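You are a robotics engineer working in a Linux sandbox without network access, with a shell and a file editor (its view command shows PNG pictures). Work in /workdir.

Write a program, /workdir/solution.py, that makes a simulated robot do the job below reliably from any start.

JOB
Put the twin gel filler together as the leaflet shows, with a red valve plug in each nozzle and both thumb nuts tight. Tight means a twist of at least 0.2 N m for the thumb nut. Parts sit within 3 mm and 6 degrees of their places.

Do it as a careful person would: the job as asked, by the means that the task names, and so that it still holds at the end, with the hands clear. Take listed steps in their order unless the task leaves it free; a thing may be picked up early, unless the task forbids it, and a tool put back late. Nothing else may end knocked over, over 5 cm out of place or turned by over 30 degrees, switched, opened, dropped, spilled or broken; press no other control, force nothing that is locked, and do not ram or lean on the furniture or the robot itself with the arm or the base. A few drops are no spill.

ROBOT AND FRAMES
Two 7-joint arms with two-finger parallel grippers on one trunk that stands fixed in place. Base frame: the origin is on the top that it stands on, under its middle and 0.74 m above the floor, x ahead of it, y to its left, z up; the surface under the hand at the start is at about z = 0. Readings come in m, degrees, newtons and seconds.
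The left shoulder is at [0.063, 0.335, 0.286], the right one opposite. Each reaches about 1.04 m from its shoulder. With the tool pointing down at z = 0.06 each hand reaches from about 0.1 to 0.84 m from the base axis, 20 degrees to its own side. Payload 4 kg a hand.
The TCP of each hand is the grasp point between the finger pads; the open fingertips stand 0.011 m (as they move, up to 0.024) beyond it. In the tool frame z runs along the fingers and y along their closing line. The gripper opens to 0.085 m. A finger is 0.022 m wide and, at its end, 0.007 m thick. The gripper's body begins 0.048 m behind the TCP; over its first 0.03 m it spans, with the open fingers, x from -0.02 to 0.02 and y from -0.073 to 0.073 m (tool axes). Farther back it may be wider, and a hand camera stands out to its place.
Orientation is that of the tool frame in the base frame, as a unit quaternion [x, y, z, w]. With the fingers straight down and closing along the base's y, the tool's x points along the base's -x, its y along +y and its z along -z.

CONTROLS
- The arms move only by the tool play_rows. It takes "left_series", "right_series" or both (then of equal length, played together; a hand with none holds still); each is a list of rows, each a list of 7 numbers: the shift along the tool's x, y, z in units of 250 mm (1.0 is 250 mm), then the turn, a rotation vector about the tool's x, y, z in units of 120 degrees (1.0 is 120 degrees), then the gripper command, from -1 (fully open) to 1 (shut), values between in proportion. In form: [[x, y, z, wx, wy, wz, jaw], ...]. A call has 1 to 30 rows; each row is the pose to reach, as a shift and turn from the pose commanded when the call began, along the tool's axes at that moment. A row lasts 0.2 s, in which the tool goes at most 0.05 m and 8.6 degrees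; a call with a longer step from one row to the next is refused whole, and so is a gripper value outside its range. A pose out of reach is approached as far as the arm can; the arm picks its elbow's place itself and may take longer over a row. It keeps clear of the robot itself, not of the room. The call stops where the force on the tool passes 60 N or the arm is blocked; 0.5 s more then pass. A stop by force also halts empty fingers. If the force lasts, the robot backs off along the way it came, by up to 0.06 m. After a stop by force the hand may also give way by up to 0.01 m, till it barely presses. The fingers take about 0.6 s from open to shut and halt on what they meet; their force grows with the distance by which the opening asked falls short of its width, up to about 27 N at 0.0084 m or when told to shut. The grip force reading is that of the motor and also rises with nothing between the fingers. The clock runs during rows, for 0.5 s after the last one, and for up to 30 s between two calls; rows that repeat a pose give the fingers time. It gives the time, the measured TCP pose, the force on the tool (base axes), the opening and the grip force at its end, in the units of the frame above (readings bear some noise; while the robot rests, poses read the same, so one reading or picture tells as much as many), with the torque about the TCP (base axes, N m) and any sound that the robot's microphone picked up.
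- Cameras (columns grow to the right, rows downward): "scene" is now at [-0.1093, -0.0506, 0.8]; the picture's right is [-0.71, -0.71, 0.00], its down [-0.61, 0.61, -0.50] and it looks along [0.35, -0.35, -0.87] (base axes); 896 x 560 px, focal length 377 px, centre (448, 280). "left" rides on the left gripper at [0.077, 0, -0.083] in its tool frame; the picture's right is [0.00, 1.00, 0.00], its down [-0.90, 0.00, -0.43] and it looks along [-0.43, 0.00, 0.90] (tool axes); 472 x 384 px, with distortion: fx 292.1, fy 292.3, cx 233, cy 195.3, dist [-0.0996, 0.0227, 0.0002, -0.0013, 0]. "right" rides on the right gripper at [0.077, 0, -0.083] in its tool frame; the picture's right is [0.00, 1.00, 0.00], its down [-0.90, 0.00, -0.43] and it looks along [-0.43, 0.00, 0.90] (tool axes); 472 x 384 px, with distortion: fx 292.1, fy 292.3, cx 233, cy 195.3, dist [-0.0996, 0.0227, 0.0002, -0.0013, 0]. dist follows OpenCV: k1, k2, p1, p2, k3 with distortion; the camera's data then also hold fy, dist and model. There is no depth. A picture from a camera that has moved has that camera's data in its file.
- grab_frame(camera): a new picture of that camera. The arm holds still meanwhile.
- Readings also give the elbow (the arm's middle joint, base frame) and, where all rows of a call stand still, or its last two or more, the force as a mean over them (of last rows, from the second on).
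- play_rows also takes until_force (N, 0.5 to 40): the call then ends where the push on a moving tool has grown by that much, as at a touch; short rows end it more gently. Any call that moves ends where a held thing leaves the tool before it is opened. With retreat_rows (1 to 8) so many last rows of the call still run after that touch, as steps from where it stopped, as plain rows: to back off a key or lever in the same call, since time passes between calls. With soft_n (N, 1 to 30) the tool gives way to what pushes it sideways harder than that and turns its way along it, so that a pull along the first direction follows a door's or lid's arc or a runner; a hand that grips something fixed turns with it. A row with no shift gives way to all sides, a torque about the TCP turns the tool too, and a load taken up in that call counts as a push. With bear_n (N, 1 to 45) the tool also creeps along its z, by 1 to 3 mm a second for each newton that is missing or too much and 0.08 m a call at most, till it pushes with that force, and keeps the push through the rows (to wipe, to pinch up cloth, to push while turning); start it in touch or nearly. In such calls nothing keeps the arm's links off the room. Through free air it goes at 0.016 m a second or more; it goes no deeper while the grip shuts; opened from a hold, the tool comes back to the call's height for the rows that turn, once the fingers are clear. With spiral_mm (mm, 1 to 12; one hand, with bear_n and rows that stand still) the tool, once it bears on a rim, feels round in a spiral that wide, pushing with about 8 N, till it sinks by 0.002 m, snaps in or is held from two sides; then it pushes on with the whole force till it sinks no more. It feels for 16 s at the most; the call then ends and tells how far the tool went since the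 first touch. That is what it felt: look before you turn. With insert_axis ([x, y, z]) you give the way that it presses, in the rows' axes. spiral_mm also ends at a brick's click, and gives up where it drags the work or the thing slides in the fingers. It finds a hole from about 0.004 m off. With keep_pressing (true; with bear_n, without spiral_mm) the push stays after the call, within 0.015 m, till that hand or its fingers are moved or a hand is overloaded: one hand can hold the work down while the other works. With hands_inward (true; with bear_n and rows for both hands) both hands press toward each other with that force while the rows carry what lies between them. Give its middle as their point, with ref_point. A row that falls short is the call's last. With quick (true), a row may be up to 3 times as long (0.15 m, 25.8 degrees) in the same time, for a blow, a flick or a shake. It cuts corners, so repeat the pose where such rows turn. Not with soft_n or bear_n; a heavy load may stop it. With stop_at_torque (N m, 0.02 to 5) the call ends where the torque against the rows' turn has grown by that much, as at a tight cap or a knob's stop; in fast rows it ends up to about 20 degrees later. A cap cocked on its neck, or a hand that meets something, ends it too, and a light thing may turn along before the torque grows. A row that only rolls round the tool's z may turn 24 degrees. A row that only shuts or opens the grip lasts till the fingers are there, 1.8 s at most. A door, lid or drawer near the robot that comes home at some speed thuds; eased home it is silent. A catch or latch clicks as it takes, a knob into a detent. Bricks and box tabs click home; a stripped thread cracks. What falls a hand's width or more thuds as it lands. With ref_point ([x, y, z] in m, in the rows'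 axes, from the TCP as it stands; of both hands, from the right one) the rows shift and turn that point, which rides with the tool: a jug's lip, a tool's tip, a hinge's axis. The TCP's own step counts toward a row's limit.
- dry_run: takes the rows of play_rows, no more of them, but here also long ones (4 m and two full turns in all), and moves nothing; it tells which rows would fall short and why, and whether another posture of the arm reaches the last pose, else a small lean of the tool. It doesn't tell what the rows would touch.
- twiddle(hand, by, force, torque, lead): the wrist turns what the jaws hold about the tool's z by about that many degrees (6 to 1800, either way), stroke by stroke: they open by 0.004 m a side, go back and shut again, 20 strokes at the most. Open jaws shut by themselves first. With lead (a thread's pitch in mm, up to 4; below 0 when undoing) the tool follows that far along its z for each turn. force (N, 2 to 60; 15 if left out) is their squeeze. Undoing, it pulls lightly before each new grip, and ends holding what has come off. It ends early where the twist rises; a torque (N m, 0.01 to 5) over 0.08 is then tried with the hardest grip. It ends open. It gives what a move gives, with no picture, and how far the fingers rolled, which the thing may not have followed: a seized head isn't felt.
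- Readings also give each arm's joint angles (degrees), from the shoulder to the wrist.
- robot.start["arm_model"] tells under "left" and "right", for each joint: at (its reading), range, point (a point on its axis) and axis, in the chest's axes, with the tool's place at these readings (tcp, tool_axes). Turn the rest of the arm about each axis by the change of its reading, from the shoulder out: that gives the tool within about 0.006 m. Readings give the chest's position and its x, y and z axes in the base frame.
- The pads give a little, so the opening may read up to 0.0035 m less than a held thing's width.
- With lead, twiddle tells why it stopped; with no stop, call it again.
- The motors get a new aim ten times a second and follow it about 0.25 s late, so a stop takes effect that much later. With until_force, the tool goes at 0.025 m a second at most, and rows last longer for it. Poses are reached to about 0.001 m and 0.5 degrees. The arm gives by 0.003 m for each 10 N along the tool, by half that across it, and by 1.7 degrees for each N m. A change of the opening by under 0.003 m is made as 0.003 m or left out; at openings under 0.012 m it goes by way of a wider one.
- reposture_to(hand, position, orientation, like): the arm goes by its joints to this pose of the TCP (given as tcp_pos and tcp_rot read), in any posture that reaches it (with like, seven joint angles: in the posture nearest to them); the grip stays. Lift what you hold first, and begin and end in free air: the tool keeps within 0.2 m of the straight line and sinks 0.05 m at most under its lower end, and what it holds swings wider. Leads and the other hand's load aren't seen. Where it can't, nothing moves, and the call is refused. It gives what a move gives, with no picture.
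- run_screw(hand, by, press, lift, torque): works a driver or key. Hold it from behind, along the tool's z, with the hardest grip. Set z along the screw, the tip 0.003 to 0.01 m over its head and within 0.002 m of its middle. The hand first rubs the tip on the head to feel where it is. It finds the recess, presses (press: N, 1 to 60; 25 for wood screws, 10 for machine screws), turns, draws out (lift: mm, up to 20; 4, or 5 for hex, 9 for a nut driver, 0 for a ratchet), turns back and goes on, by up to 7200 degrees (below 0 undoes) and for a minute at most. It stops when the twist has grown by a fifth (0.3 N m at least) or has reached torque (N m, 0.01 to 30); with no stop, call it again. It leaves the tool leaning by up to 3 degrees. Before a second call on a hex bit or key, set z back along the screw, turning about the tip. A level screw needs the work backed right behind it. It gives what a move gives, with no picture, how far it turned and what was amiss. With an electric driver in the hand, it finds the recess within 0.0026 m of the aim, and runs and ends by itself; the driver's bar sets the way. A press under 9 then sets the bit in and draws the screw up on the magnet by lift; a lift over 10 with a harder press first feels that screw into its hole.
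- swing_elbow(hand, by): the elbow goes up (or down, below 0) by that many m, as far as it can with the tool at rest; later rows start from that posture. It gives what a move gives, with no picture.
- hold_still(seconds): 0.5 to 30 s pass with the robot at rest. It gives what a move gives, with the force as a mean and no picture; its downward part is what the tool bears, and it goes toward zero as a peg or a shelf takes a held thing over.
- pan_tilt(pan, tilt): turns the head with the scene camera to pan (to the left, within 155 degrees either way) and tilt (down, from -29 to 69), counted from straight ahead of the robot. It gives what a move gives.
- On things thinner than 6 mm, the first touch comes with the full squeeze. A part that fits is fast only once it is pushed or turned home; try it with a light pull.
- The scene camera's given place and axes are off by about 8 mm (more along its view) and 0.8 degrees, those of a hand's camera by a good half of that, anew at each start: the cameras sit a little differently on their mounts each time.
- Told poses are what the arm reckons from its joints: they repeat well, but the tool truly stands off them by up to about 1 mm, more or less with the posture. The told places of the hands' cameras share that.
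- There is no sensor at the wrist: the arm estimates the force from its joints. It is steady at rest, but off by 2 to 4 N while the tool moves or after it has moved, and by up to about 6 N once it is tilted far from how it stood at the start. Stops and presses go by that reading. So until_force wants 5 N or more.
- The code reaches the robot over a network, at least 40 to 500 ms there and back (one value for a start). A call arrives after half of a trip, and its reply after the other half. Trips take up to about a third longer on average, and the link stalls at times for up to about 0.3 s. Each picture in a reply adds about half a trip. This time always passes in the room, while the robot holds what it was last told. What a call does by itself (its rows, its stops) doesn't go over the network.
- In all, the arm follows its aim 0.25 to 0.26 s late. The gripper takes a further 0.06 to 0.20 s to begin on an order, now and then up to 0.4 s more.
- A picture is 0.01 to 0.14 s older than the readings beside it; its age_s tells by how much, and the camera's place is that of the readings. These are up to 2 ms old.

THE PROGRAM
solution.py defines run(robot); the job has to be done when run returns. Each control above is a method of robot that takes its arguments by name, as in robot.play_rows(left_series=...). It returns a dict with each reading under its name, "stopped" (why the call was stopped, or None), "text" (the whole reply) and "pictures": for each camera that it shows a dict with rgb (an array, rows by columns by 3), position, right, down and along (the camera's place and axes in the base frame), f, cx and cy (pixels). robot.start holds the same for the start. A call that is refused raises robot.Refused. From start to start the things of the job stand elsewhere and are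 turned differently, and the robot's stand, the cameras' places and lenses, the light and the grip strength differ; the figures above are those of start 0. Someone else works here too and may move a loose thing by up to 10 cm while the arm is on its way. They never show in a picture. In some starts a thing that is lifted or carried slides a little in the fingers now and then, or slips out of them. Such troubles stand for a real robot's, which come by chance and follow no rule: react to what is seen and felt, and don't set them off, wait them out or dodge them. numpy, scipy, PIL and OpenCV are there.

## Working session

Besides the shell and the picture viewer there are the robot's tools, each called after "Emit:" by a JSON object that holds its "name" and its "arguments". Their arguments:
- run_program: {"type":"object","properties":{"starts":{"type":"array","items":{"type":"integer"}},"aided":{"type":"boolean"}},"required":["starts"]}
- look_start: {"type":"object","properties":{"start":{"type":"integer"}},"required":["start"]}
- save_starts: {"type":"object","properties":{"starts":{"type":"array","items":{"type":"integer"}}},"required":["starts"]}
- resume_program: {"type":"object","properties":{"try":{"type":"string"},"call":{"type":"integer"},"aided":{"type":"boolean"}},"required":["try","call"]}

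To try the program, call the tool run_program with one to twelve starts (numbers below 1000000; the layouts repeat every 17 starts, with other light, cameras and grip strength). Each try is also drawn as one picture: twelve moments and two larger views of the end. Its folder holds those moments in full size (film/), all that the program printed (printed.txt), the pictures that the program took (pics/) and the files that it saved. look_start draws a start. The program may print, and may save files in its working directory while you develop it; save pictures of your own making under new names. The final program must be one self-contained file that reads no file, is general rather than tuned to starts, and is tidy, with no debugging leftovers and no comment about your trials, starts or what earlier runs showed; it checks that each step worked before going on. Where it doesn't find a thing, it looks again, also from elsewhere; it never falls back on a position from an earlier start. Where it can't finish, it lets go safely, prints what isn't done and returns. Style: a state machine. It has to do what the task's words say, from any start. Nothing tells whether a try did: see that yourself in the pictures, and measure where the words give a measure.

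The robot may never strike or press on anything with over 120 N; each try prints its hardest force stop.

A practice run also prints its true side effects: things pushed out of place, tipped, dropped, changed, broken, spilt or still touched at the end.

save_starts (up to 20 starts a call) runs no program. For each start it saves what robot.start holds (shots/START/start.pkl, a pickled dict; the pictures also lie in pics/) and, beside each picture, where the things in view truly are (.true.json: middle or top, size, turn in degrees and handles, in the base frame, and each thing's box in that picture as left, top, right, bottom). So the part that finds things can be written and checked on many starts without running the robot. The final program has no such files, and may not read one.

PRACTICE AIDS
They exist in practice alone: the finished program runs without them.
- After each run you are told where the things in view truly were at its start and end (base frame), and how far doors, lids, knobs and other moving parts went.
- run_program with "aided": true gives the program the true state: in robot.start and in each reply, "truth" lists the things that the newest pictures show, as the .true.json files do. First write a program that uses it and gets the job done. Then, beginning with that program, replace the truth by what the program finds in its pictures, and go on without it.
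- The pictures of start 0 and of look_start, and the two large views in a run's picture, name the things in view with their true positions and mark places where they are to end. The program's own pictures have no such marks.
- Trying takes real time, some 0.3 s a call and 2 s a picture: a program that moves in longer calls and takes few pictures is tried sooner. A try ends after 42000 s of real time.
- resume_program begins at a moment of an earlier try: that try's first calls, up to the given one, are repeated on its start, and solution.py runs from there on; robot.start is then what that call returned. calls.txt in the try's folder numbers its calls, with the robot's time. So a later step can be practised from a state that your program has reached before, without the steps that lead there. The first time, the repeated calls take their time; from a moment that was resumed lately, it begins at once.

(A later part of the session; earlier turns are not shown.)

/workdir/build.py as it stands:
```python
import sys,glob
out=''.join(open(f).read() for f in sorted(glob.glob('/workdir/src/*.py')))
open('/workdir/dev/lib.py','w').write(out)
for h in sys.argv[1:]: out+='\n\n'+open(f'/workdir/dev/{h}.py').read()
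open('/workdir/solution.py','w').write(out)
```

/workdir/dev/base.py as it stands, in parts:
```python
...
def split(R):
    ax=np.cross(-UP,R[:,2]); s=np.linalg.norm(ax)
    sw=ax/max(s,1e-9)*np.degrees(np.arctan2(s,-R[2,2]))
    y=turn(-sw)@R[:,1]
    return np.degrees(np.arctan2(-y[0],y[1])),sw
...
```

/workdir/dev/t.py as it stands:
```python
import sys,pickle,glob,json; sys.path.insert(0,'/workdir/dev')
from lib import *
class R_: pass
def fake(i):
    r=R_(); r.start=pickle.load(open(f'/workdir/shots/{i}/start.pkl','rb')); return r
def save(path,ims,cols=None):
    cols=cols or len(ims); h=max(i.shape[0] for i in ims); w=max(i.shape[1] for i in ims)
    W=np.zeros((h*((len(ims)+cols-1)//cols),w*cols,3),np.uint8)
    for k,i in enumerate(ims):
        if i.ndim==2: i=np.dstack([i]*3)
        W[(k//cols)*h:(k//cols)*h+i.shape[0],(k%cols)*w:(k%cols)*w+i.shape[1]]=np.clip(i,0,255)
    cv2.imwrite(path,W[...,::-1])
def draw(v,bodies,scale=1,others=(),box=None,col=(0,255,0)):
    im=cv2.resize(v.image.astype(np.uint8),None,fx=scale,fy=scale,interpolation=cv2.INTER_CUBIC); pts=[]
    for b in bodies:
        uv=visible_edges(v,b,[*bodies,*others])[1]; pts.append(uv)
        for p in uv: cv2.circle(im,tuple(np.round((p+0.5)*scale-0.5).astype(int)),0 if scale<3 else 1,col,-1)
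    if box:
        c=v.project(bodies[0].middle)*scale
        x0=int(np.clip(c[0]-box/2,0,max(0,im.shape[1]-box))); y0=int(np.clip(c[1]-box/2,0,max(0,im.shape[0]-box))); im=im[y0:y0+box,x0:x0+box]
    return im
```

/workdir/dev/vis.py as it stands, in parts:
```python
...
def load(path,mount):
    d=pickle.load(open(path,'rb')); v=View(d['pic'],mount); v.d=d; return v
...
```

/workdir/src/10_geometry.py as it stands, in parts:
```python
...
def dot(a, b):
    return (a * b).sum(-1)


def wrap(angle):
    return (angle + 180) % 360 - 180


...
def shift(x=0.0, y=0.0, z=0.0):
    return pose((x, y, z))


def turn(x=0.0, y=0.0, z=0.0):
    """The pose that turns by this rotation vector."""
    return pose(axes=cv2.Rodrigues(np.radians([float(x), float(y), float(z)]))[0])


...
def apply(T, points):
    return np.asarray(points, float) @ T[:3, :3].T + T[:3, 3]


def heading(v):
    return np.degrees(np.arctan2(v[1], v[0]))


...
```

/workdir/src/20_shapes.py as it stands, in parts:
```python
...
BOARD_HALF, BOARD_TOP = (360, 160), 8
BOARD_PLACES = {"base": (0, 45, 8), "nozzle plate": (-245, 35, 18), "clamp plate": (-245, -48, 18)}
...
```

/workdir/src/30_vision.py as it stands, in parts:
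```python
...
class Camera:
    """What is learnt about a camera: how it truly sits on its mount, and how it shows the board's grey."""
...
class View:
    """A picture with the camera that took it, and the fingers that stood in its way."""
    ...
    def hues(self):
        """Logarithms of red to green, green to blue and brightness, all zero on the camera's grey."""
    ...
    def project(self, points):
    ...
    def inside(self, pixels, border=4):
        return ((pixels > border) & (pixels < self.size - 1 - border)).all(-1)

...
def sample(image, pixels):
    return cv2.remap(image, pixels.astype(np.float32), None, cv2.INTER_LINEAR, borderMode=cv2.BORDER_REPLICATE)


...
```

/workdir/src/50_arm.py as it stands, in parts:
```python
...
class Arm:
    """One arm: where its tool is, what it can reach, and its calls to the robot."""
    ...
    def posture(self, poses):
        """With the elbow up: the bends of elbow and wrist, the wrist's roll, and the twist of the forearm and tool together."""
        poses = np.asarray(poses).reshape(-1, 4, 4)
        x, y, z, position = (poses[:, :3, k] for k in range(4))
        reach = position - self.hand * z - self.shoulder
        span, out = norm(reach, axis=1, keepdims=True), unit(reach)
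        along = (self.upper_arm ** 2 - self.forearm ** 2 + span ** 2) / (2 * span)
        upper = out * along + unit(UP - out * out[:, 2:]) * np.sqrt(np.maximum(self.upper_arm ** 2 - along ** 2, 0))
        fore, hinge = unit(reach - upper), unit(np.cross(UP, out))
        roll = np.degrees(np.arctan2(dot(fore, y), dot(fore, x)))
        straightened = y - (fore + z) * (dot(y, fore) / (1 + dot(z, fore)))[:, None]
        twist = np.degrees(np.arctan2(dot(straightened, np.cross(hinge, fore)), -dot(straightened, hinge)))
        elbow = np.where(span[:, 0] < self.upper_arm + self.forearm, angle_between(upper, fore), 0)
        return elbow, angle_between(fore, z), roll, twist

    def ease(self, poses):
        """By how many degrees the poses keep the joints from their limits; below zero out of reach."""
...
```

View /workdir/start0/pics/000_scene.png

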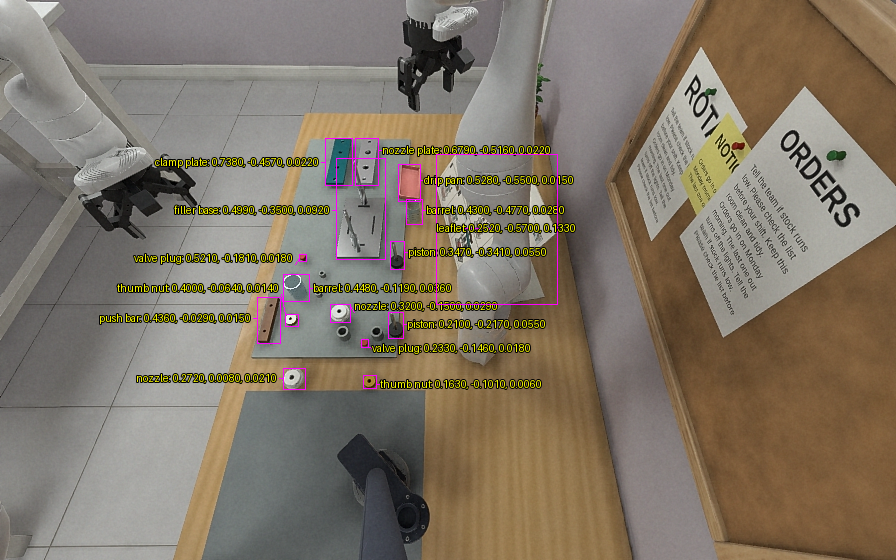

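```bash
cd /workdir && ls runs runs/006_start15 runs/006_start15/* | head -150; cat shots/0/pics/000_scene.true.json | head -100; cat dev/vis.py
```

```text
runs/006_start15/bar0.pkl
runs/006_start15/bar0.png
runs/006_start15/bar1.pkl
runs/006_start15/bar1.png
runs/006_start15/barrel1.pkl
runs/006_start15/barrel1.png
runs/006_start15/barrel2.pkl
runs/006_start15/barrel2.png
runs/006_start15/base0.pkl
runs/006_start15/base0.png
runs/006_start15/base1.pkl
runs/006_start15/base1.png
runs/006_start15/base2.pkl
runs/006_start15/base2.png
runs/006_start15/base3.pkl
runs/006_start15/base3.png
runs/006_start15/base4.pkl
runs/006_start15/base4.png
runs/006_start15/base5.pkl
runs/006_start15/base5.png
runs/006_start15/base6.pkl
runs/006_start15/base6.png
runs/006_start15/base7.pkl
runs/006_start15/base7.png
runs/006_start15/calls.txt
runs/006_start15/film.png
runs/006_start15/noz0.pkl
runs/006_start15/noz0.png
runs/006_start15/noz1.pkl
runs/006_start15/noz1.png
runs/006_start15/nut0.pkl
runs/006_start15/nut0.png
runs/006_start15/nut1.pkl
runs/006_start15/nut1.png
runs/006_start15/pan0.pkl
runs/006_start15/pan0.png
runs/006_start15/pan1.pkl
runs/006_start15/pan1.png
runs/006_start15/pis0.pkl
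runs/006_start15/pis0.png
runs/006_start15/plates0.pkl
runs/006_start15/plates0.png
runs/006_start15/plates1.pkl
runs/006_start15/plates1.png
runs/006_start15/plates2.pkl
runs/006_start15/plates2.png
runs/006_start15/plates3.pkl
runs/006_start15/plates3.png
runs/006_start15/plates4.pkl
runs/006_start15/plates4.png
runs/006_start15/plates5.pkl
runs/006_start15/plates5.png
runs/006_start15/plates6.pkl
runs/006_start15/plates6.png
runs/006_start15/plug0.pkl
runs/006_start15/plug0.png
runs/006_start15/plug1.pkl
runs/006_start15/plug1.png
runs/006_start15/post0.pkl
runs/006_start15/post0.png
runs/006_start15/printed.txt
runs/006_start15/solution.py

runs:
002_start10
003_start10
004_start15
005_start15
006_start15
007_start15
008_start15

runs/006_start15:
bar0.pkl
bar0.png
bar1.pkl
bar1.png
barrel1.pkl
barrel1.png
barrel2.pkl
barrel2.png
base0.pkl
base0.png
base1.pkl
base1.png
base2.pkl
base2.png
base3.pkl
base3.png
base4.pkl
base4.png
base5.pkl
base5.png
base6.pkl
base6.png
base7.pkl
base7.png
calls.txt
film
film.png
noz0.pkl
noz0.png
noz1.pkl
noz1.png
nut0.pkl
nut0.png
nut1.pkl
nut1.png
pan0.pkl
pan0.png
pan1.pkl
pan1.png
pics
pis0.pkl
pis0.png
plates0.pkl
plates0.png
plates1.pkl
plates1.png
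plates2.pkl
plates2.png
plates3.pkl
plates3.png
plates4.pkl
plates4.png
plates5.pkl
plates5.png
plates6.pkl
plates6.png
plug0.pkl
plug0.png
plug1.pkl
plug1.png
post0.pkl
post0.png
printed.txt
solution.py

runs/006_start15/film:
00_0s.png
01_12s.png
02_23s.png
03_34s.png
04_45s.png
05_56s.png
06_62s.png
07_74s.png
08_89s.png
09_102s.png
10_115s.png
{"time_s": 0.0, "things": [{"name": "drip pan", "centre": [0.528, -0.55, 0.015], "size": [0.124, 0.058, 0.016], "yaw": -45.0, "tilt": 14, "foot_top_z": [0.0, 0.03], "box": [398, 164, 420, 201]}, {"name": "nozzle plate", "centre": [0.679, -0.516, 0.022], "size": [0.19, 0.05, 0.008], "yaw": 135.0, "tilt": 0, "foot_top_z": [0.018, 0.026], "box": [355, 138, 378, 185]}, {"name": "nozzle", "centre": [0.272, 0.008, 0.021], "size": [0.042, 0.042, 0.041], "yaw": -81.0, "tilt": 0, "foot_top_z": [0.0, 0.041], "box": [283, 368, 305, 389]}, {"name": "valve plug", "centre": [0.521, -0.181, 0.018], "size": [0.016, 0.016, 0.02], "yaw": -66.0, "tilt": 0, "foot_top_z": [0.008, 0.028], "box": [299, 254, 306, 261]}, {"name": "barrel", "centre": [0.43, -0.477, 0.028], "size": [0.04, 0.04, 0.056], "yaw": -175.0, "tilt": 0, "foot_top_z": [0.0, 0.056], "box": [406, 199, 422, 224]}, {"name": "piston", "centre": [0.347, -0.341, 0.055], "size": [0.033, 0.033, 0.095], "yaw": -149.0, "tilt": 0, "foot_top_z": [0.008, 0.103], "box": [390, 241, 404, 269]}, {"name": "nozzle", "centre": [0.32, -0.15, 0.029], "size": [0.042, 0.042, 0.041], "yaw": 130.0, "tilt": 0, "foot_top_z": [0.008, 0.049], "box": [330, 304, 350, 322]}, {"name": "valve plug", "centre": [0.233, -0.146, 0.018], "size": [0.016, 0.016, 0.02], "yaw": -56.0, "tilt": 0, "foot_top_z": [0.008, 0.028], "box": [361, 339, 368, 347]}, {"name": "barrel", "centre": [0.448, -0.119, 0.036], "size": [0.04, 0.04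, 0.056], "yaw": -4.0, "tilt": 0, "foot_top_z": [0.008, 0.064], "box": [283, 274, 309, 301]}, {"name": "piston", "centre": [0.21, -0.217, 0.055], "size": [0.033, 0.033, 0.095], "yaw": 29.0, "tilt": 0, "foot_top_z": [0.008, 0.103], "box": [388, 312, 403, 338]}, {"name": "clamp plate", "centre": [0.738, -0.457, 0.022], "size": [0.19, 0.05, 0.008], "yaw": 135.0, "tilt": 0, "foot_top_z": [0.018, 0.026], "box": [325, 138, 352, 185]}, {"name": "push bar", "centre": [0.436, -0.029, 0.015], "size": [0.11, 0.022, 0.014], "yaw": -45.0, "tilt": 0, "foot_top_z": [0.008, 0.022], "box": [257, 297, 280, 343]}, {"name": "thumb nut", "centre": [0.4, -0.064, 0.014], "size": [0.026, 0.026, 0.012], "yaw": -48.0, "tilt": 0, "foot_top_z": [0.008, 0.02], "box": [285, 314, 298, 326]}, {"name": "thumb nut", "centre": [0.163, -0.101, 0.006], "size": [0.026, 0.026, 0.012], "yaw": -61.0, "tilt": 0, "foot_top_z": [0.0, 0.012], "box": [363, 375, 376, 388]}, {"name": "leaflet", "centre": [0.252, -0.57, 0.133], "size": [0.42, 0.193, 0.265], "yaw": 146.0, "tilt": 0, "foot_top_z": [0.0, 0.265], "box": [436, 154, 557, 304]}, {"name": "filler base", "centre": [0.499, -0.35, 0.092], "size": [0.2, 0.11, 0.168], "yaw": 135.0, "tilt": 0, "foot_top_z": [0.008, 0.176], "box": [336, 158, 385, 259]}]}import numpy as np, cv2, pickle
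from scipy.spatial.transform import Rotation as Rot
UP=np.array([0,0,1.0])
def unit(v):
    v=np.asarray(v,float); return v/np.maximum(np.linalg.norm(v,axis=-1,keepdims=True),1e-12)
def pose(p=(0,0,0),R=np.eye(3)):
    T=np.eye(4); T[:3,:3]=R; T[:3,3]=p; return T
def turn(v): return Rot.from_rotvec(v,degrees=True).as_matrix()
def apply(T,X): return np.asarray(X)@T[:3,:3].T+T[:3,3]
inv=np.linalg.inv
class Mount:
    def __init__(s): s.T=np.eye(4)
class View:
    def __init__(s,pic,mount):
        s.rgb=pic['rgb']; s.img=cv2.GaussianBlur(s.rgb.astype(np.float32),(0,0),0.6)
        s.f=np.array([pic['f'],pic.get('fy',pic['f'])]); s.c=np.array([pic['cx'],pic['cy']]); s.dist=np.array(pic.get('dist',np.zeros(5)),float)
        s.told=pose(pic['position'],Rot.from_matrix(np.column_stack([pic['right'],pic['down'],pic['along']])).as_matrix()); s.mount=mount
    @property
    def T(s): return s.told@s.mount.T
    def project(s,X):
        Y=apply(inv(s.T),X); z=np.maximum(Y[...,2],1e-3); x=np.clip(Y[...,0]/z,-1.5,1.5); y=np.clip(Y[...,1]/z,-1.5,1.5)
        k1,k2,p1,p2,_=s.dist; r2=x*x+y*y; k=1+k1*r2+k2*r2*r2
        return np.stack([x*k+2*p1*x*y+p2*(r2+2*x*x),y*k+p1*(r2+2*y*y)+2*p2*x*y],-1)*s.f+s.c
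    def rays(s,uv):
        K=np.array([[s.f[0],0,s.c[0]],[0,s.f[1],s.c[1]],[0,0,1]])
        xy=cv2.undistortPoints(np.asarray(uv,float).reshape(-1,1,2),K,s.dist)[:,0]
        return np.column_stack([xy,np.ones(len(xy))])@s.T[:3,:3].T
    def hit(s,uv,z):
        d=s.rays(uv); c=s.T[:3,3]; return c+d*((z-c[2])/d[:,2])[:,None]
    def sample(s,uv,img=None):
        return cv2.remap(s.img if img is None else img,uv.astype(np.float32),None,cv2.INTER_LINEAR,borderMode=cv2.BORDER_REPLICATE)
def load(path,mount):
    d=pickle.load(open(path,'rb')); v=View(d['pic'],mount); v.d=d; return v
def rect(v,o,ex,ey,xr,yr,res=0.0002):
    "plane picture with a mm grid"
    xs=np.arange(xr[0],xr[1],res); ys=np.arange(yr[1],yr[0],-res)
    X=np.asarray(o)+xs[None,:,None]*np.asarray(ex)+ys[:,None,None]*np.asarray(ey)
    im=cv2.remap(v.rgb,v.project(X).astype(np.float32),None,cv2.INTER_CUBIC).copy()
    for x in np.arange(np.ceil(xr[0]/0.005)*0.005,xr[1],0.005):
        i=int(round((x-xr[0])/res)); big=round(x*1000)%10==0
        im[::4 if big else 12,min(i,len(xs)-1)]=(0,255,0)
        if big: cv2.putText(im,str(round(x*1000)),(i+1,12),0,0.35,(255,255,0),1)
    for y in np.arange(np.ceil(yr[0]/0.005)*0.005,yr[1],0.005):
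        i=int(round((yr[1]-y)/res)); big=round(y*1000)%10==0
        im[min(i,len(ys)-1),::4 if big else 12]=(0,255,0)
        if big: cv2.putText(im,str(round(y*1000)),(1,i-1),0,0.35,(255,255,0),1)
    return im
def save(path,ims,cols=None):
    cols=cols or len(ims); h=max(i.shape[0] for i in ims); w=max(i.shape[1] for i in ims)
    W=np.zeros((h*((len(ims)+cols-1)//cols),w*cols,3),np.uint8)
    for k,i in enumerate(ims): W[(k//cols)*h:(k//cols)*h+i.shape[0],(k%cols)*w:(k%cols)*w+i.shape[1]]=i
    cv2.imwrite(path,W[...,::-1])

class Shape:
    """Edges (mm) and solids of a thing in its own frame."""
    def __init__(s): s.X=[]; s.D=[]; s.tag=[]; s.sides=[]; s.cyls=[]; s.boxes=[]
    def line(s,a,b,tag='',gap=3.0):
        a,b=np.array(a,float),np.array(b,float); n=s._n(np.linalg.norm(b-a)/gap,3)
        s.X.append((a+(b-a)*((np.arange(n)+0.5)/n)[:,None])/1000); s.D.append(np.tile(unit(b-a),(n,1))); s.tag+= [tag]*n; return s
    def _n(s,v,lo): return s.fixed if getattr(s,'fixed',0) else max(lo,int(v))
    def ring(s,r,z,x=0,y=0,tag=''):
        n=int(np.clip(4*r,20,48)) if not getattr(s,'fixed',0) else 32; a=np.arange(n)*2*np.pi/n
        s.X.append(np.column_stack([x+r*np.cos(a),y+r*np.sin(a),np.full(n,z)])/1000); s.D.append(np.column_stack([-np.sin(a),np.cos(a),0*a])); s.tag+=[tag]*n; return s
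    def side(s,r0,z0,r1,z1,x=0,y=0,tag=''):
        s.sides.append((np.array([x,y,r0,z0,r1,z1])/1000,s._n(abs(z1-z0)/2.5,3),tag)); return s
    def cyl(s,r,z0,z1,x=0,y=0,tag='',rings=(0,1),solid=True):
        s.side(r,z0,r,z1,x,y,tag+'.side')
        for k in rings: s.ring(r,(z0,z1)[k],x,y,tag+('.bot','.top')[k])
        if solid: s.cyls.append(np.array([x,y,(z0+z1)/2,r,(z1-z0)/2])/1000)
        return s
    def rect(s,hx,hy,z,x=0,y=0,tag='',cut=0):
        for k in (-1,1):
            s.line((x-hx+cut,y+k*hy,z),(x+hx-cut,y+k*hy,z),tag+'.long'); s.line((x+k*hx,y-hy+cut,z),(x+k*hx,y+hy-cut,z),tag+'.short')
        return s
    def box(s,hx,hy,z0,z1,x=0,y=0,tag='',rects=(0,1)):
        for k in rects: s.rect(hx,hy,(z0,z1)[k],x,y,tag+('.bot','.top')[k])
        s.boxes.append(np.array([x,y,(z0+z1)/2,hx,hy,(z1-z0)/2])/1000); return s
    def edges(s,eye):
        X=list(s.X); D=list(s.D); tag=list(s.tag)
        for (x,y,r0,z0,r1,z1),n,t in s.sides:
            e=eye[:2]-(x,y); d=np.linalg.norm(e); c=(r0+(r1-r0)*(eye[2]-z0)/(z1-z0))/max(d,1e-9)
            if abs(c)>=1: 
                if not getattr(s,'fixed',0): continue
                c=np.clip(c,-1,1)
            k=((np.arange(n)+0.5)/n)[:,None]
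            for a in np.arctan2(e[1],e[0])+np.array([-1,1])*np.arccos(c):
                A=np.array([x+r0*np.cos(a),y+r0*np.sin(a),z0]); B=np.array([x+r1*np.cos(a),y+r1*np.sin(a),z1])
                X.append(A+(B-A)*k); D.append(np.tile(unit(B-A),(n,1))); tag+=[t]*n
        s.lasttag=np.array(tag)
        return np.vstack(X),np.vstack(D)
    def hides(s,X,eye,grow=-0.0003):
        d=eye-X; d[np.abs(d)<1e-9]=1e-9; out=np.zeros(len(X),bool)
        for b in s.boxes:
            t0=(b[:3]-b[3:]-grow-X)/d; t1=(b[:3]+b[3:]+grow-X)/d
            out|=np.maximum(np.minimum(t0,t1).max(1),0)<np.minimum(np.maximum(t0,t1).min(1),1)
        for x,y,z,r,h in s.cyls:
            o=X[:,:2]-(x,y); a=(d[:,:2]**2).sum(1); b=(o*d[:,:2]).sum(1); q=b*b-a*((o*o).sum(1)-(r+grow)**2); w=np.sqrt(np.maximum(q,0))
            t0=(z-h-grow-X[:,2])/d[:,2]; t1=(z+h+grow-X[:,2])/d[:,2]
            out|=(q>0)&(np.maximum.reduce([(-b-w)/a,np.minimum(t0,t1),0*a])<np.minimum.reduce([(-b+w)/a,np.maximum(t0,t1),0*a+1]))
        return out
class Body:
    def __init__(s,shape,T): s.shape=shape; s.T=T
def finger_mask(v):
    if not hasattr(v,'fm'):
        m=np.zeros(v.rgb.shape[:2],np.uint8)
        dark=(v.img.max(2)<75).astype(np.uint8); dark[:225]=0
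        n,l=cv2.connectedComponents(cv2.morphologyEx(dark,cv2.MORPH_CLOSE,np.ones((9,9))))
        for k in set(l[-1])-{0}:
            cv2.fillConvexPoly(m,cv2.convexHull(np.argwhere(l==k)[:,::-1]),1)
        v.fm=cv2.dilate(m,np.ones((13,13)))
    return v.fm
def visible(v,b,others=(),fingers=True):
    eye=v.T[:3,3]; X,D=b.shape.edges(apply(inv(b.T),eye)); X=apply(b.T,X); D=D@b.T[:3,:3].T
    uv=v.project(X); h,w=v.rgb.shape[:2]
    ok=(uv[:,0]>4)&(uv[:,0]<w-5)&(uv[:,1]>4)&(uv[:,1]<h-5)&((X-eye)@v.T[:3,2]>0.02)
    if fingers: ok&=finger_mask(v)[np.clip(uv[:,1].astype(int),0,h-1),np.clip(uv[:,0].astype(int),0,w-1)]==0
    for o in {b,*others}:
        Ti=inv(o.T); ok&=~o.shape.hides(apply(Ti,X),apply(Ti,eye))
    return X,D,uv,ok
def measure(v,X,D,uv,sig,img=None):
    t=unit(v.project(X+D*1e-4)-uv); n=np.column_stack([-t[:,1],t[:,0]])
    step=max(0.5,sig/4); s=np.arange(-12,13)*step
    P=v.sample(uv[:,None]+s[None,:,None]*n[:,None],img).reshape(len(X),len(s),-1)
    g=np.linalg.norm(P[:,2:]-P[:,:-2],axis=2)/(2*step); s=s[1:-1]
    pk=np.zeros_like(g); pk[:,1:-1]=np.where((g[:,1:-1]>=g[:,:-2])&(g[:,1:-1]>g[:,2:]),g[:,1:-1],0)
    k=np.clip((pk*np.exp(-0.5*(s/sig)**2)).argmax(1),1,len(s)-2); i=np.arange(len(X))
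    a,b,c=g[i,k-1],g[i,k],g[i,k+1]
    off=s[k]+step*np.clip(0.5*(a-c)/np.minimum(a-2*b+c,-1e-6),-1,1)
    return n,off,pk[i,k]**2/(pk[i,k]**2+8**2)
def draw(v,bodies,scale=3,box=None,fingers=True):
    im=cv2.resize(v.rgb,None,fx=scale,fy=scale,interpolation=cv2.INTER_CUBIC); pts=[]
    for b in bodies:
        X,D,uv,ok=visible(v,b,bodies,fingers); pts.append(uv[ok])
        for p in uv[ok]: cv2.circle(im,tuple(np.round((p+0.5)*scale-0.5).astype(int)),1,(0,255,0),-1)
    if box:
        c=(np.vstack(pts).max(0)+np.vstack(pts).min(0))/2*scale if len(np.vstack(pts)) else np.array([236,192])*scale
        x0=int(np.clip(c[0]-box/2,0,max(0,im.shape[1]-box))); y0=int(np.clip(c[1]-box/2,0,max(0,im.shape[0]-box))); im=im[y0:y0+box,x0:x0+box]
    return im
def bundle(views,build,x0,scale,sigs,mount=None,fingers=True,verbose=True):
    """development: fit named numbers; build(dict)->bodies"""
    keys=list(scale); x=dict(x0); base=mount.T.copy() if mount else None
    for sig in sigs:
        B=build(x); rows=[]; Bs=[build({**x,k:x[k]+0.01}) for k in keys]
        for v in views:
            eye=v.T[:3,3]
            for j,b in enumerate(B):
                X,D,uv,ok=visible(v,b,B,fingers)
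                if not ok.any(): continue
                tags=b.shape.lasttag[ok]
                n,off,w=measure(v,X[ok],D[ok],uv[ok],sig); J=[]
                for Bk in Bs:
                    X2=apply(Bk[j].T,Bk[j].shape.edges(apply(inv(Bk[j].T),eye))[0])[ok]
                    J.append(((v.project(X2)-uv[ok])*n).sum(1)/0.01)
                if mount:
                    T0=mount.T.copy()
                    for k in range(6):
                        e=np.zeros(6); e[k]=0.01; mount.T=T0@pose(e[:3]/1000,turn(e[3:])); J.append(((v.project(X[ok])-uv[ok])*n).sum(1)/0.01)
                    mount.T=T0
                rows.append((np.array(J).T,off,w,tags))
        J,off,w,tags=[np.concatenate(c) for c in zip(*rows)]
        pr=np.array([1/scale[k] for k in keys]+([1/20]*3+[1/2]*3 if mount else [])); d=np.zeros(J.shape[1])
        for it in range(8):
            W=w/(1+((off-J@d)/max(0.5,sig*0.4))**2); d=np.linalg.solve((J.T*W)@J+np.diag(pr**2),(J.T*W)@off)
        for k,e in zip(keys,d): x[k]+=e
        if mount: mount.T=mount.T@pose(d[-6:-3]/1000,turn(d[-3:]))
    r=off-J@d
    if verbose:
        print('rms',np.sqrt((W*r*r).sum()/W.sum()).round(3),'inl',(np.abs(r)<0.7).mean().round(2),{k:round(float(x[k]),2) for k in keys})
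        if mount: print('mount',np.round(mount.T[:3,3]*1000,2),np.round(Rot.from_matrix(mount.T[:3,:3]).as_rotvec(degrees=True),3))
    return x
def S():
    s=Shape(); s.fixed=12; return s
def at(x,y,z,yaw=0): return pose(np.array([x,y,z])/1000,turn([0,0,yaw]))
```

```bash
cd /workdir && python3 - <<'E'
import re
s=open('src/50_arm.py').read()
s=s.replace("np.arctan2(dot(straightened, np.cross(hinge, fore)), -dot(straightened, hinge))","np.arctan2(dot(straightened, np.cross(fore, hinge)), -dot(straightened, hinge))")
open('src/50_arm.py','w').write(s)
E
python3 build.py; cat > dev/lay.py <<'E'
from t import *
for i in range(17):
    th=json.load(open(f'/workdir/shots/{i}/pics/000_scene.true.json'))['things']
    r=fake(i); side='left' if i in (2,10) else 'right'; a=Arm(r,side)
    print(i,side,np.round(a.joints),np.round(np.ravel(a.posture(a.T))),np.round(a.ease(a.T)))
    print('   ',' '.join(f"{t['name'].split()[-1][:4]}:{np.hypot(*(1000*np.array(t['centre'][:2])-a.shoulder[:2])):.0f}"+(f"/{t['tilt']}" if t['tilt'] else '') for t in th))
E
cd dev && python3 lay.py
```

```text
0 right [  -9.   12.   27.   85.   -6.   84. -144.] [  85.   84. -150. -150.] [5.]
    pan:516/14 plat:646 nozz:404 plug:487 barr:397 pist:288 nozz:320 plug:257 barr:445 pist:192 plat:690 bar:486 nut:436 nut:256 leaf:304 base:440
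1 right [  -6.    6.   29.   93.   -3.   82. -145.] [  93.   82. -150. -150.] [6.]
    pan:603/10 plat:645 nozz:226 plug:502 barr:311 pist:284 nozz:258 plug:448 barr:311 pist:310 plat:689 bar:480 nut:350 nut:441 leaf:344 base:440
2 left [ -32.   22.   13.   83.   -5.   76. -135.] [ 83.  75. 140. 140.] [8.]
    pan:629/8 plat:693 nozz:326 plug:387 barr:346 pist:542 nozz:140 plug:386 barr:190 pist:293 plat:675 bar:274 nut:290 nut:336 boar:448 base:464
3 right [  12.   10.   44.  100.   -7.   73. -146.] [ 100.   72. -156. -156.] [4.]
    pan:597/7 plat:601 nozz:292 plug:519 barr:324 pist:345 nozz:173 plug:234 barr:247 pist:370 plat:647 bar:472 nut:278 nut:480/20 leaf:327 base:402
4 right [  16.    8.   45.   92.   -6.   82. -150.] [  91.   82. -158. -158.] [3.]
    pan:689 plat:644 nozz:164 plug:672 barr:243 pist:253 nozz:208 plug:253 barr:413 pist:332 plat:687 bar:508 nut:361 nut:405 leaf:326 base:438
5 right [  -1.   27.   42.   77.  -18.   83. -138.] [  76.   80. -154. -154.] [4.]
    pan:494/11 plat:645 nozz:469 plug:595 barr:366/13 pist:270/72 nozz:264 plug:289 barr:195 pist:330 plat:689 bar:521 nut:173/19 nut:324/24 leaf:283 base:439
6 right [  13.   14.   47.   92.  -10.   78. -144.] [  91.   77. -157. -157.] [4.]
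    pan:563 plat:644 nozz:367 plug:455 barr:256 pist:421 nozz:485 plug:344 barr:255 pist:152 plat:688 bar:731 nut:292 nut:414 leaf:336 base:438
7 right [  -1.   29.   40.   78.  -18.   80. -139.] [  77.   77. -155. -156.] [4.]
    pan:642/6 plat:645 nozz:249 plug:618 barr:336 pist:234/100 nozz:162 plug:225 barr:454 pist:441 plat:689 bar:484/7 nut:296 nut:354 base:439 leaf:311
8 right [  -2.   27.   42.   80.  -18.   80. -137.] [  79.   77. -153. -153.] [5.]
    pan:562/9 plat:645 nozz:310 plug:548 barr:345 pist:307 nozz:442 plug:179/180 barr:223 pist:386/100 plat:689 bar:517 nut:480 nut:344 leaf:352 base:439
9 right [  -5.   29.   39.   78.  -18.   80. -136.] [  77.   77. -152. -152.] [5.]
    pan:665 plat:645 nozz:202 plug:508 barr:354 pist:409/65 nozz:235 plug:287 barr:460 pist:458 plat:689 bar:567 nut:358 nut:308 leaf:363 base:440
10 left [  -2.   17.   35.   88.  -10.   78. -142.] [ 87.  77. 153. 153.] [5.]
    pan:660/6 plat:690 nozz:184 plug:553 barr:320 pist:489 nozz:316 plug:212 barr:173 plat:672 bar:371 nut:109/20 nut:230 base:462 boar:445 leaf:649
11 right [  -2.   20.   38.   87.  -13.   77. -139.] [  86.   76. -152. -152.] [5.]
    pan:582 plat:645 nozz:155 plug:466 barr:236 pist:296 nozz:240 plug:352 barr:384 pist:170 plat:689 bar:573 nut:450 nut:222 leaf:331 base:439
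12 right [   3.   18.   42.   81.  -12.   85. -141.] [  81.   83. -154. -154.] [4.]
    pan:691 plat:645 nozz:347 plug:509 barr:281 pist:367 nozz:324 plug:216 barr:456 pist:425/100 plat:689 bar:621 nut:183 nut:405 leaf:355 base:439
13 right [ -24.   24.   18.   86.   -8.   71. -136.] [  86.   71. -144. -144.] [7.]
    pan:672 plat:647 nozz:273 plug:461 barr:269 pist:300/100 nozz:473 plug:181 barr:191 pist:482 plat:691 bar:574 nut:396 nut:254 leaf:365 base:441
14 right [ -32.   22.   11.   81.   -4.   77. -137.] [  81.   77. -141. -141.] [8.]
    pan:620 plat:648 nozz:454 plug:453 barr:248 pist:345 nozz:373 plug:251 barr:221 pist:308 plat:692 bar:574 nut:421 nut:223/29 leaf:369 base:442
15 right [  -2.    6.   32.   92.   -3.   84. -145.] [  91.   83. -150. -150.] [6.]
    pan:601 plat:645 nozz:320 plug:528 barr:228 pist:302 nozz:353 plug:224 barr:444/90 pist:212 plat:689 bar:554 nut:465 nut:447 leaf:288 base:439
16 right [ -11.    8.   26.   92.   -4.   80. -143.] [  92.   80. -148. -148.] [6.]
    pan:669 plat:646 nozz:331 plug:455 barr:312 pist:222 nozz:207 plug:444 barr:279 pist:388 plat:690 bar:512 nut:447 nut:341 leaf:353 base:440
```

```bash
cd /workdir/dev && cat > hue.py <<'E'
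from t import *
np.set_printoptions(precision=2,suppress=True,linewidth=200)
ims=[]
for i in range(17):
    th=json.load(open(f'/workdir/shots/{i}/pics/000_scene.true.json'))['things']
    r=fake(i); v=View(r.start['pictures']['scene'],Camera())
    xs=np.arange(-100,1100,4.); ys=np.arange(-900,900,4.)
    G=np.stack([*np.meshgrid(xs,ys),np.full((len(ys),len(xs)),8.)],-1)
    px=v.project(G); im=sample(v.image,px)*v.inside(px)[...,None]; h=sample(v.hues,px)
    ims.append(im)
    b=[t for t in th if t['name']=='filler base'][0]
    out=[]
    for t in th:
        if t['name'] in('clamp plate','drip pan','push bar'):
            x0,y0,x1,y1=t['box']; out.append((t['name'][:4],np.median(v.hues[(y0*2+y1)//3:(y0+y1*2)//3+1,(2*x0+x1)//3:(x0+2*x1)//3+1].reshape(-1,3),0)))
    print(i,b['centre'],b['yaw'],*[f'{a} {b}' for a,b in out])
save('/tmp/a.png',ims[:12],6)
E
python3 hue.py
```

```text
0 [0.499, -0.35, 0.092] 135.0 drip [0.45 0.06 0.09] clam [-1.03 -0.06 -0.58] push [ 0.18  0.17 -0.16]
1 [0.499, -0.35, 0.092] 135.0 drip [0.3  0.03 0.22] clam [-1.   -0.07 -0.65] push [ 0.29  0.28 -0.33]
2 [0.492, 0.498, 0.092] -135.0 drip [0.43 0.02 0.26] clam [-1.03 -0.09 -0.71] push [ 0.28  0.27 -0.32]
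3 [0.463, -0.314, 0.092] 135.0 drip [0.36 0.03 0.31] clam [-1.04 -0.08 -0.54] push [ 0.26  0.23 -0.23]
4 [0.499, -0.35, 0.092] 135.0 drip [0.46 0.05 0.18] clam [-1.01 -0.07 -0.61] push [ 0.22  0.17 -0.18]
5 [0.499, -0.35, 0.092] 135.0 drip [0.48 0.03 0.1 ] clam [-1.03 -0.08 -0.75] push [ 0.27  0.24 -0.33]
6 [0.499, -0.35, 0.092] 135.0 drip [0.34 0.03 0.18] clam [-1.   -0.07 -0.54] push [ 0.28  0.3  -0.32]
7 [0.499, -0.35, 0.092] 135.0 drip [0.44 0.03 0.22] clam [-1.01 -0.08 -0.65] push [ 0.34  0.36 -0.56]
8 [0.499, -0.35, 0.092] 135.0 drip [0.36 0.03 0.27] clam [-1.03 -0.08 -0.66] push [ 0.25  0.23 -0.23]
9 [0.499, -0.35, 0.092] 135.0 drip [0.45 0.03 0.23] clam [-1.03 -0.08 -0.6 ] push [ 0.26  0.24 -0.36]
10 [0.492, 0.498, 0.092] -135.0 drip [0.43 0.05 0.19] clam [-1.03 -0.06 -0.77] push [ 0.32  0.31 -0.37]
11 [0.499, -0.35, 0.092] 135.0 drip [0.41 0.03 0.21] clam [-1.02 -0.07 -0.55] push [ 0.27  0.26 -0.31]
12 [0.499, -0.35, 0.092] 135.0 drip [0.47 0.06 0.13] clam [-0.99 -0.06 -0.63] push [ 0.25  0.25 -0.33]
13 [0.499, -0.35, 0.092] 135.0 drip [0.48 0.05 0.17] clam [-1.03 -0.08 -0.6 ] push [ 0.26  0.25 -0.32]
14 [0.499, -0.35, 0.092] 135.0 drip [0.07 0.02 0.05] clam [-0.99 -0.09 -0.67] push [ 0.27  0.26 -0.3 ]
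15 [0.499, -0.35, 0.092] 135.0 drip [0.44 0.04 0.2 ] clam [-0.97 -0.07 -0.57] push [ 0.25  0.23 -0.29]
16 [0.499, -0.35, 0.092] 135.0 drip [0.43 0.03 0.15] clam [-1.01 -0.07 -0.6 ] push [ 0.22  0.2  -0.26]
```

View /tmp/a.png

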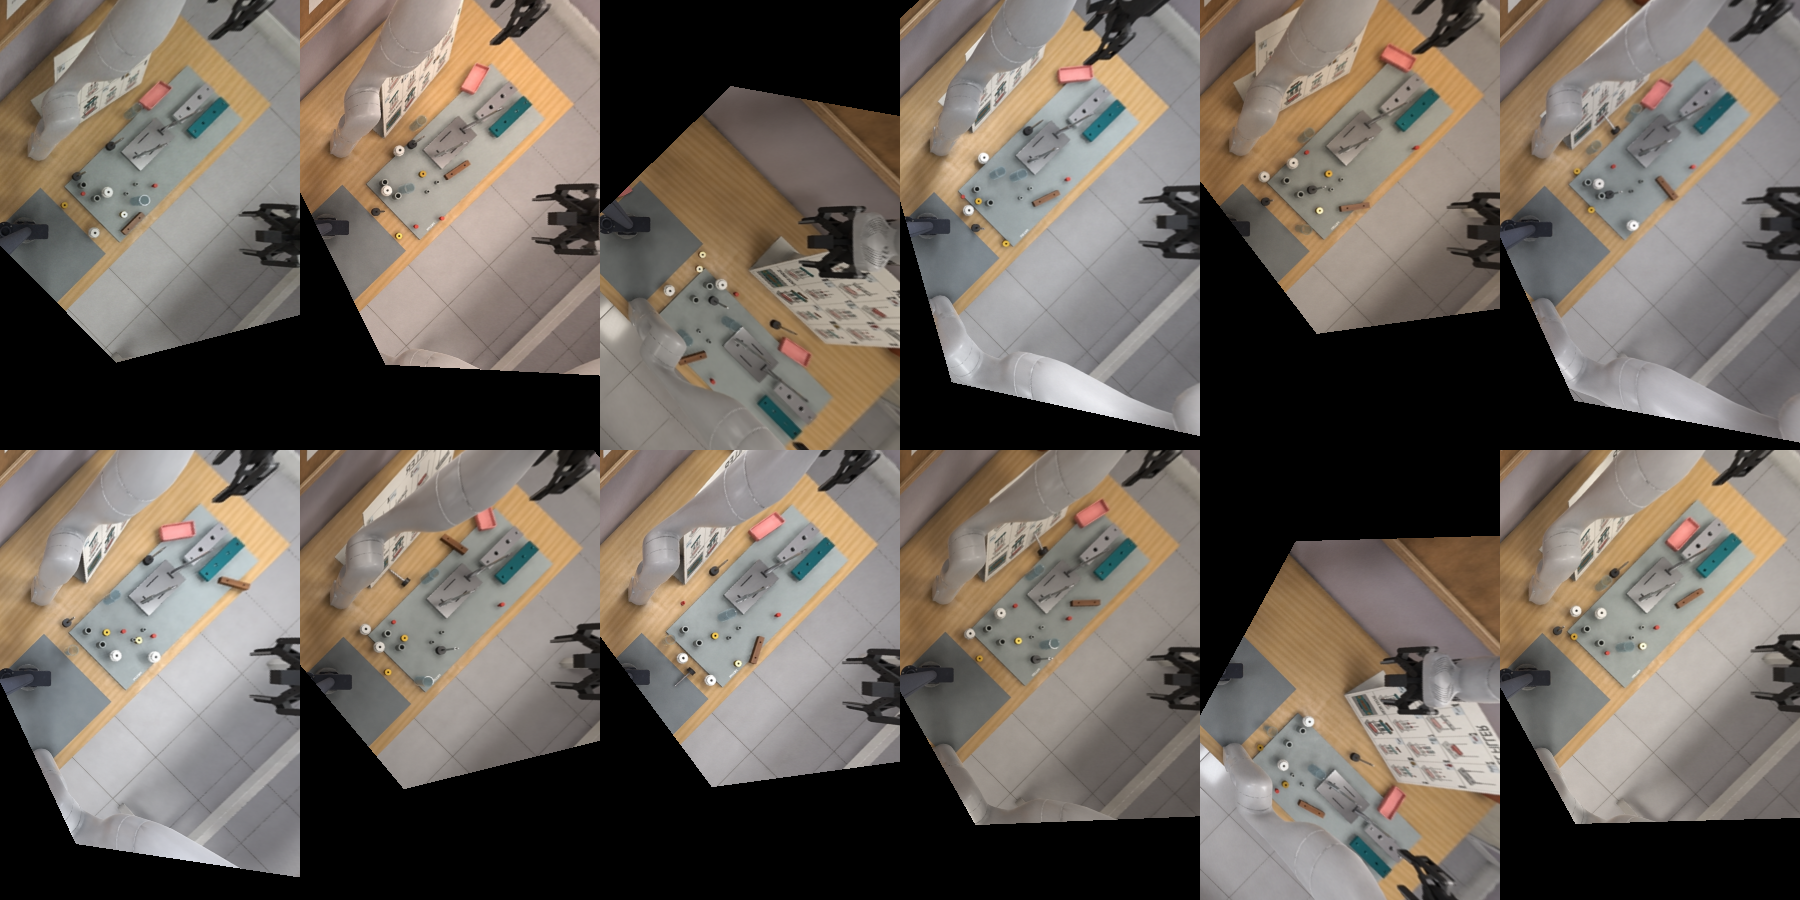

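```bash
cd /workdir && cat > src/40_finding.py <<'E'
# ---------------------------------------------------------------- finding things

def band(values, low, high, soft=0.04):
    return np.clip(np.minimum(values - low, high - values) / (2 * soft) + 0.5, 0, 1)


def colour(view, name):
    """For each pixel, how well it has that colour, 0 to 1."""
    return np.minimum.reduce([band(view.hues[..., k], *limits) for k, limits in enumerate(COLOURS[name])])


COLOURS = {       # ranges of a view's hues
    "wood": ((0.12, 0.45), (0.22, 0.8), (-0.9, 0.5)),
    "grey": ((-0.25, 0.12), (-0.15, 0.16), (-0.6, 0.6)),
    "teal": ((-3, -0.45), (-0.5, 0.3), (-2, 1)),
}


def board_pattern(yaw, cell):
    """Weights for wood, grey and teal in a picture of the board from above."""
    steps = np.arange(-440, 441, cell)
    x, y, _ = apply(turn(z=-yaw), np.dstack([*np.meshgrid(steps, steps), np.zeros((len(steps),) * 2)])).transpose(2, 0, 1)
    outside = np.maximum(np.abs(x) - BOARD_HALF[0], np.abs(y) - BOARD_HALF[1])
    rim, around = band(outside, -40, 0, cell / 2), band(outside, 0, 30, cell / 2)
    cx, cy, _ = BOARD_PLACES["clamp plate"]
    plate = band(x, cx - 105, cx + 105, cell / 2) * band(y, cy - 35, cy + 35, cell / 2)
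    return [(w / total.sum() / 3).astype(np.float32)
            for w, total in ((around - rim * around.sum() / rim.sum(), around), (rim, rim), (plate, plate))]


def find_board(view, cell=8.0):
    """The board's rough pose in a wide view, or None."""
    steps = np.arange(-1300, 1301, cell)
    pixels = view.project(np.dstack([*np.meshgrid(steps, steps), np.full((len(steps),) * 2, BOARD_TOP)]))
    layers = [(sample(colour(view, name), pixels) * view.inside(pixels)).astype(np.float32)
              for name in ("wood", "grey", "teal")]

    def best_at(yaw):
        score = sum(cv2.filter2D(layer, -1, weights) for layer, weights in zip(layers, board_pattern(yaw, cell)))
        row, column = np.unravel_index(score.argmax(), score.shape)
        return score.max(), steps[column], steps[row], yaw

    yaw = max(map(best_at, range(0, 360, 6)))[3]
    score, x, y, yaw = max(map(best_at, range(yaw - 4, yaw + 5)))
    print(score)
    return shift(x, y) @ turn(z=yaw) if score > 0.4 else None


E
python3 build.py; cd dev; cat > tb.py <<'E'
from t import *
import time
def true_board(th):
    b=[t for t in th if t['name']=='filler base'][0]
    return shift(1000*b['centre'][0],1000*b['centre'][1])@turn(z=b['yaw'])@shift(0,-45)
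if __name__=='__main__':
  for i in range(17):
    th=json.load(open(f'/workdir/shots/{i}/pics/000_scene.true.json'))['things']
    r=fake(i); v=View(r.start['pictures']['scene'],Camera()); t0=time.time()
    T=find_board(v); B=true_board(th); E=inv(B)@T
    L=[t for t in th if t['name']=='leaflet']
    print(i,np.round(E[:2,3]),round(heading(E[:3,0])),round(time.time()-t0,2),[(np.round(apply(inv(B),1000*np.array(t['centre']))),wrap(t['yaw']-heading(B[:3,0]))) for t in L], np.round(1000*np.array(r.start['left_tcp_pos'])),np.round(1000*np.array(r.start['right_tcp_pos'])))
E
python3 tb.py
```

```text
0.67588186
0 [29. -8.] 0 1.19 [(array([ 19., 375., 133.]), np.float64(11.0))] [543. -14. 296.] [ 404. -531.  354.]
0.70748764
1 [18. -8.] 1 1.18 [(array([-23., 362., 133.]), np.float64(-7.0))] [458. -40. 364.] [ 362. -512.  352.]
0.63339317
2 [-18.  -7.] 1 1.14 [] [411. 630. 287.] [372.  60. 345.]
0.7453795
3 [ 6. -2.] 0 1.12 [(array([-54., 391., 133.]), np.float64(-3.0))] [460. -19. 363.] [ 390. -485.  295.]
0.7246705
4 [-5. -8.] 0 1.11 [(array([ -4., 388., 133.]), np.float64(16.0))] [459. -21. 363.] [ 395. -468.  351.]
0.72540253
5 [  1. -14.] 0 1.16 [(array([ 37., 337., 133.]), np.float64(2.0))] [459. -29. 364.] [ 489. -544.  310.]
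0.70606375
6 [-28. -19.] 1 1.12 [(array([-13., 384., 133.]), np.float64(-11.0))] [459. -23. 363.] [ 420. -488.  320.]
0.7488192
7 [  6. -19.] 0 1.14 [(array([ 13., 392., 133.]), np.float64(-3.0))] [456. -62. 364.] [ 506. -538.  285.]
0.73719233
8 [-5.  3.] 0 1.18 [(array([-31., 348., 133.]), np.float64(-4.0))] [460.  -1. 364.] [ 485. -549.  293.]
0.7443383
9 [-11.  -2.] 0 1.16 [(array([-42., 330., 133.]), np.float64(5.0))] [544.  -2. 296.] [ 491. -566.  286.]
0.62539047
10 [38. -7.] 0 1.14 [(array([ 50., 388., 133.]), np.float64(13.0))] [434. 523. 313.] [374.  42. 332.]
0.72260386
11 [-33.  -2.] 0 1.2 [(array([ -8., 382., 133.]), np.float64(-3.0))] [459. -26. 364.] [ 445. -539.  297.]
0.706204
12 [-11.   9.] -1 1.12 [(array([-34., 372., 133.]), np.float64(-9.0))] [543.   0. 294.] [ 445. -521.  346.]
0.7341104
13 [-11.  -2.] 1 1.13 [(array([-40., 389., 133.]), np.float64(-4.0))] [457. -39. 364.] [ 438. -607.  256.]
0.57674086
14 [-11.  -2.] 0 1.12 [(array([-45., 353., 133.]), np.float64(-3.0))] [460.  -2. 361.] [ 422. -623.  296.]
0.7183635
15 [-16.   3.] 0 1.18 [(array([ 33., 340., 133.]), np.float64(0.0))] [452. -82. 336.] [ 364. -510.  359.]
0.7292844
16 [1. 9.] -1 1.16 [(array([-31., 352., 133.]), np.float64(-5.0))] [459. -34. 363.] [ 370. -530.  339.]
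```

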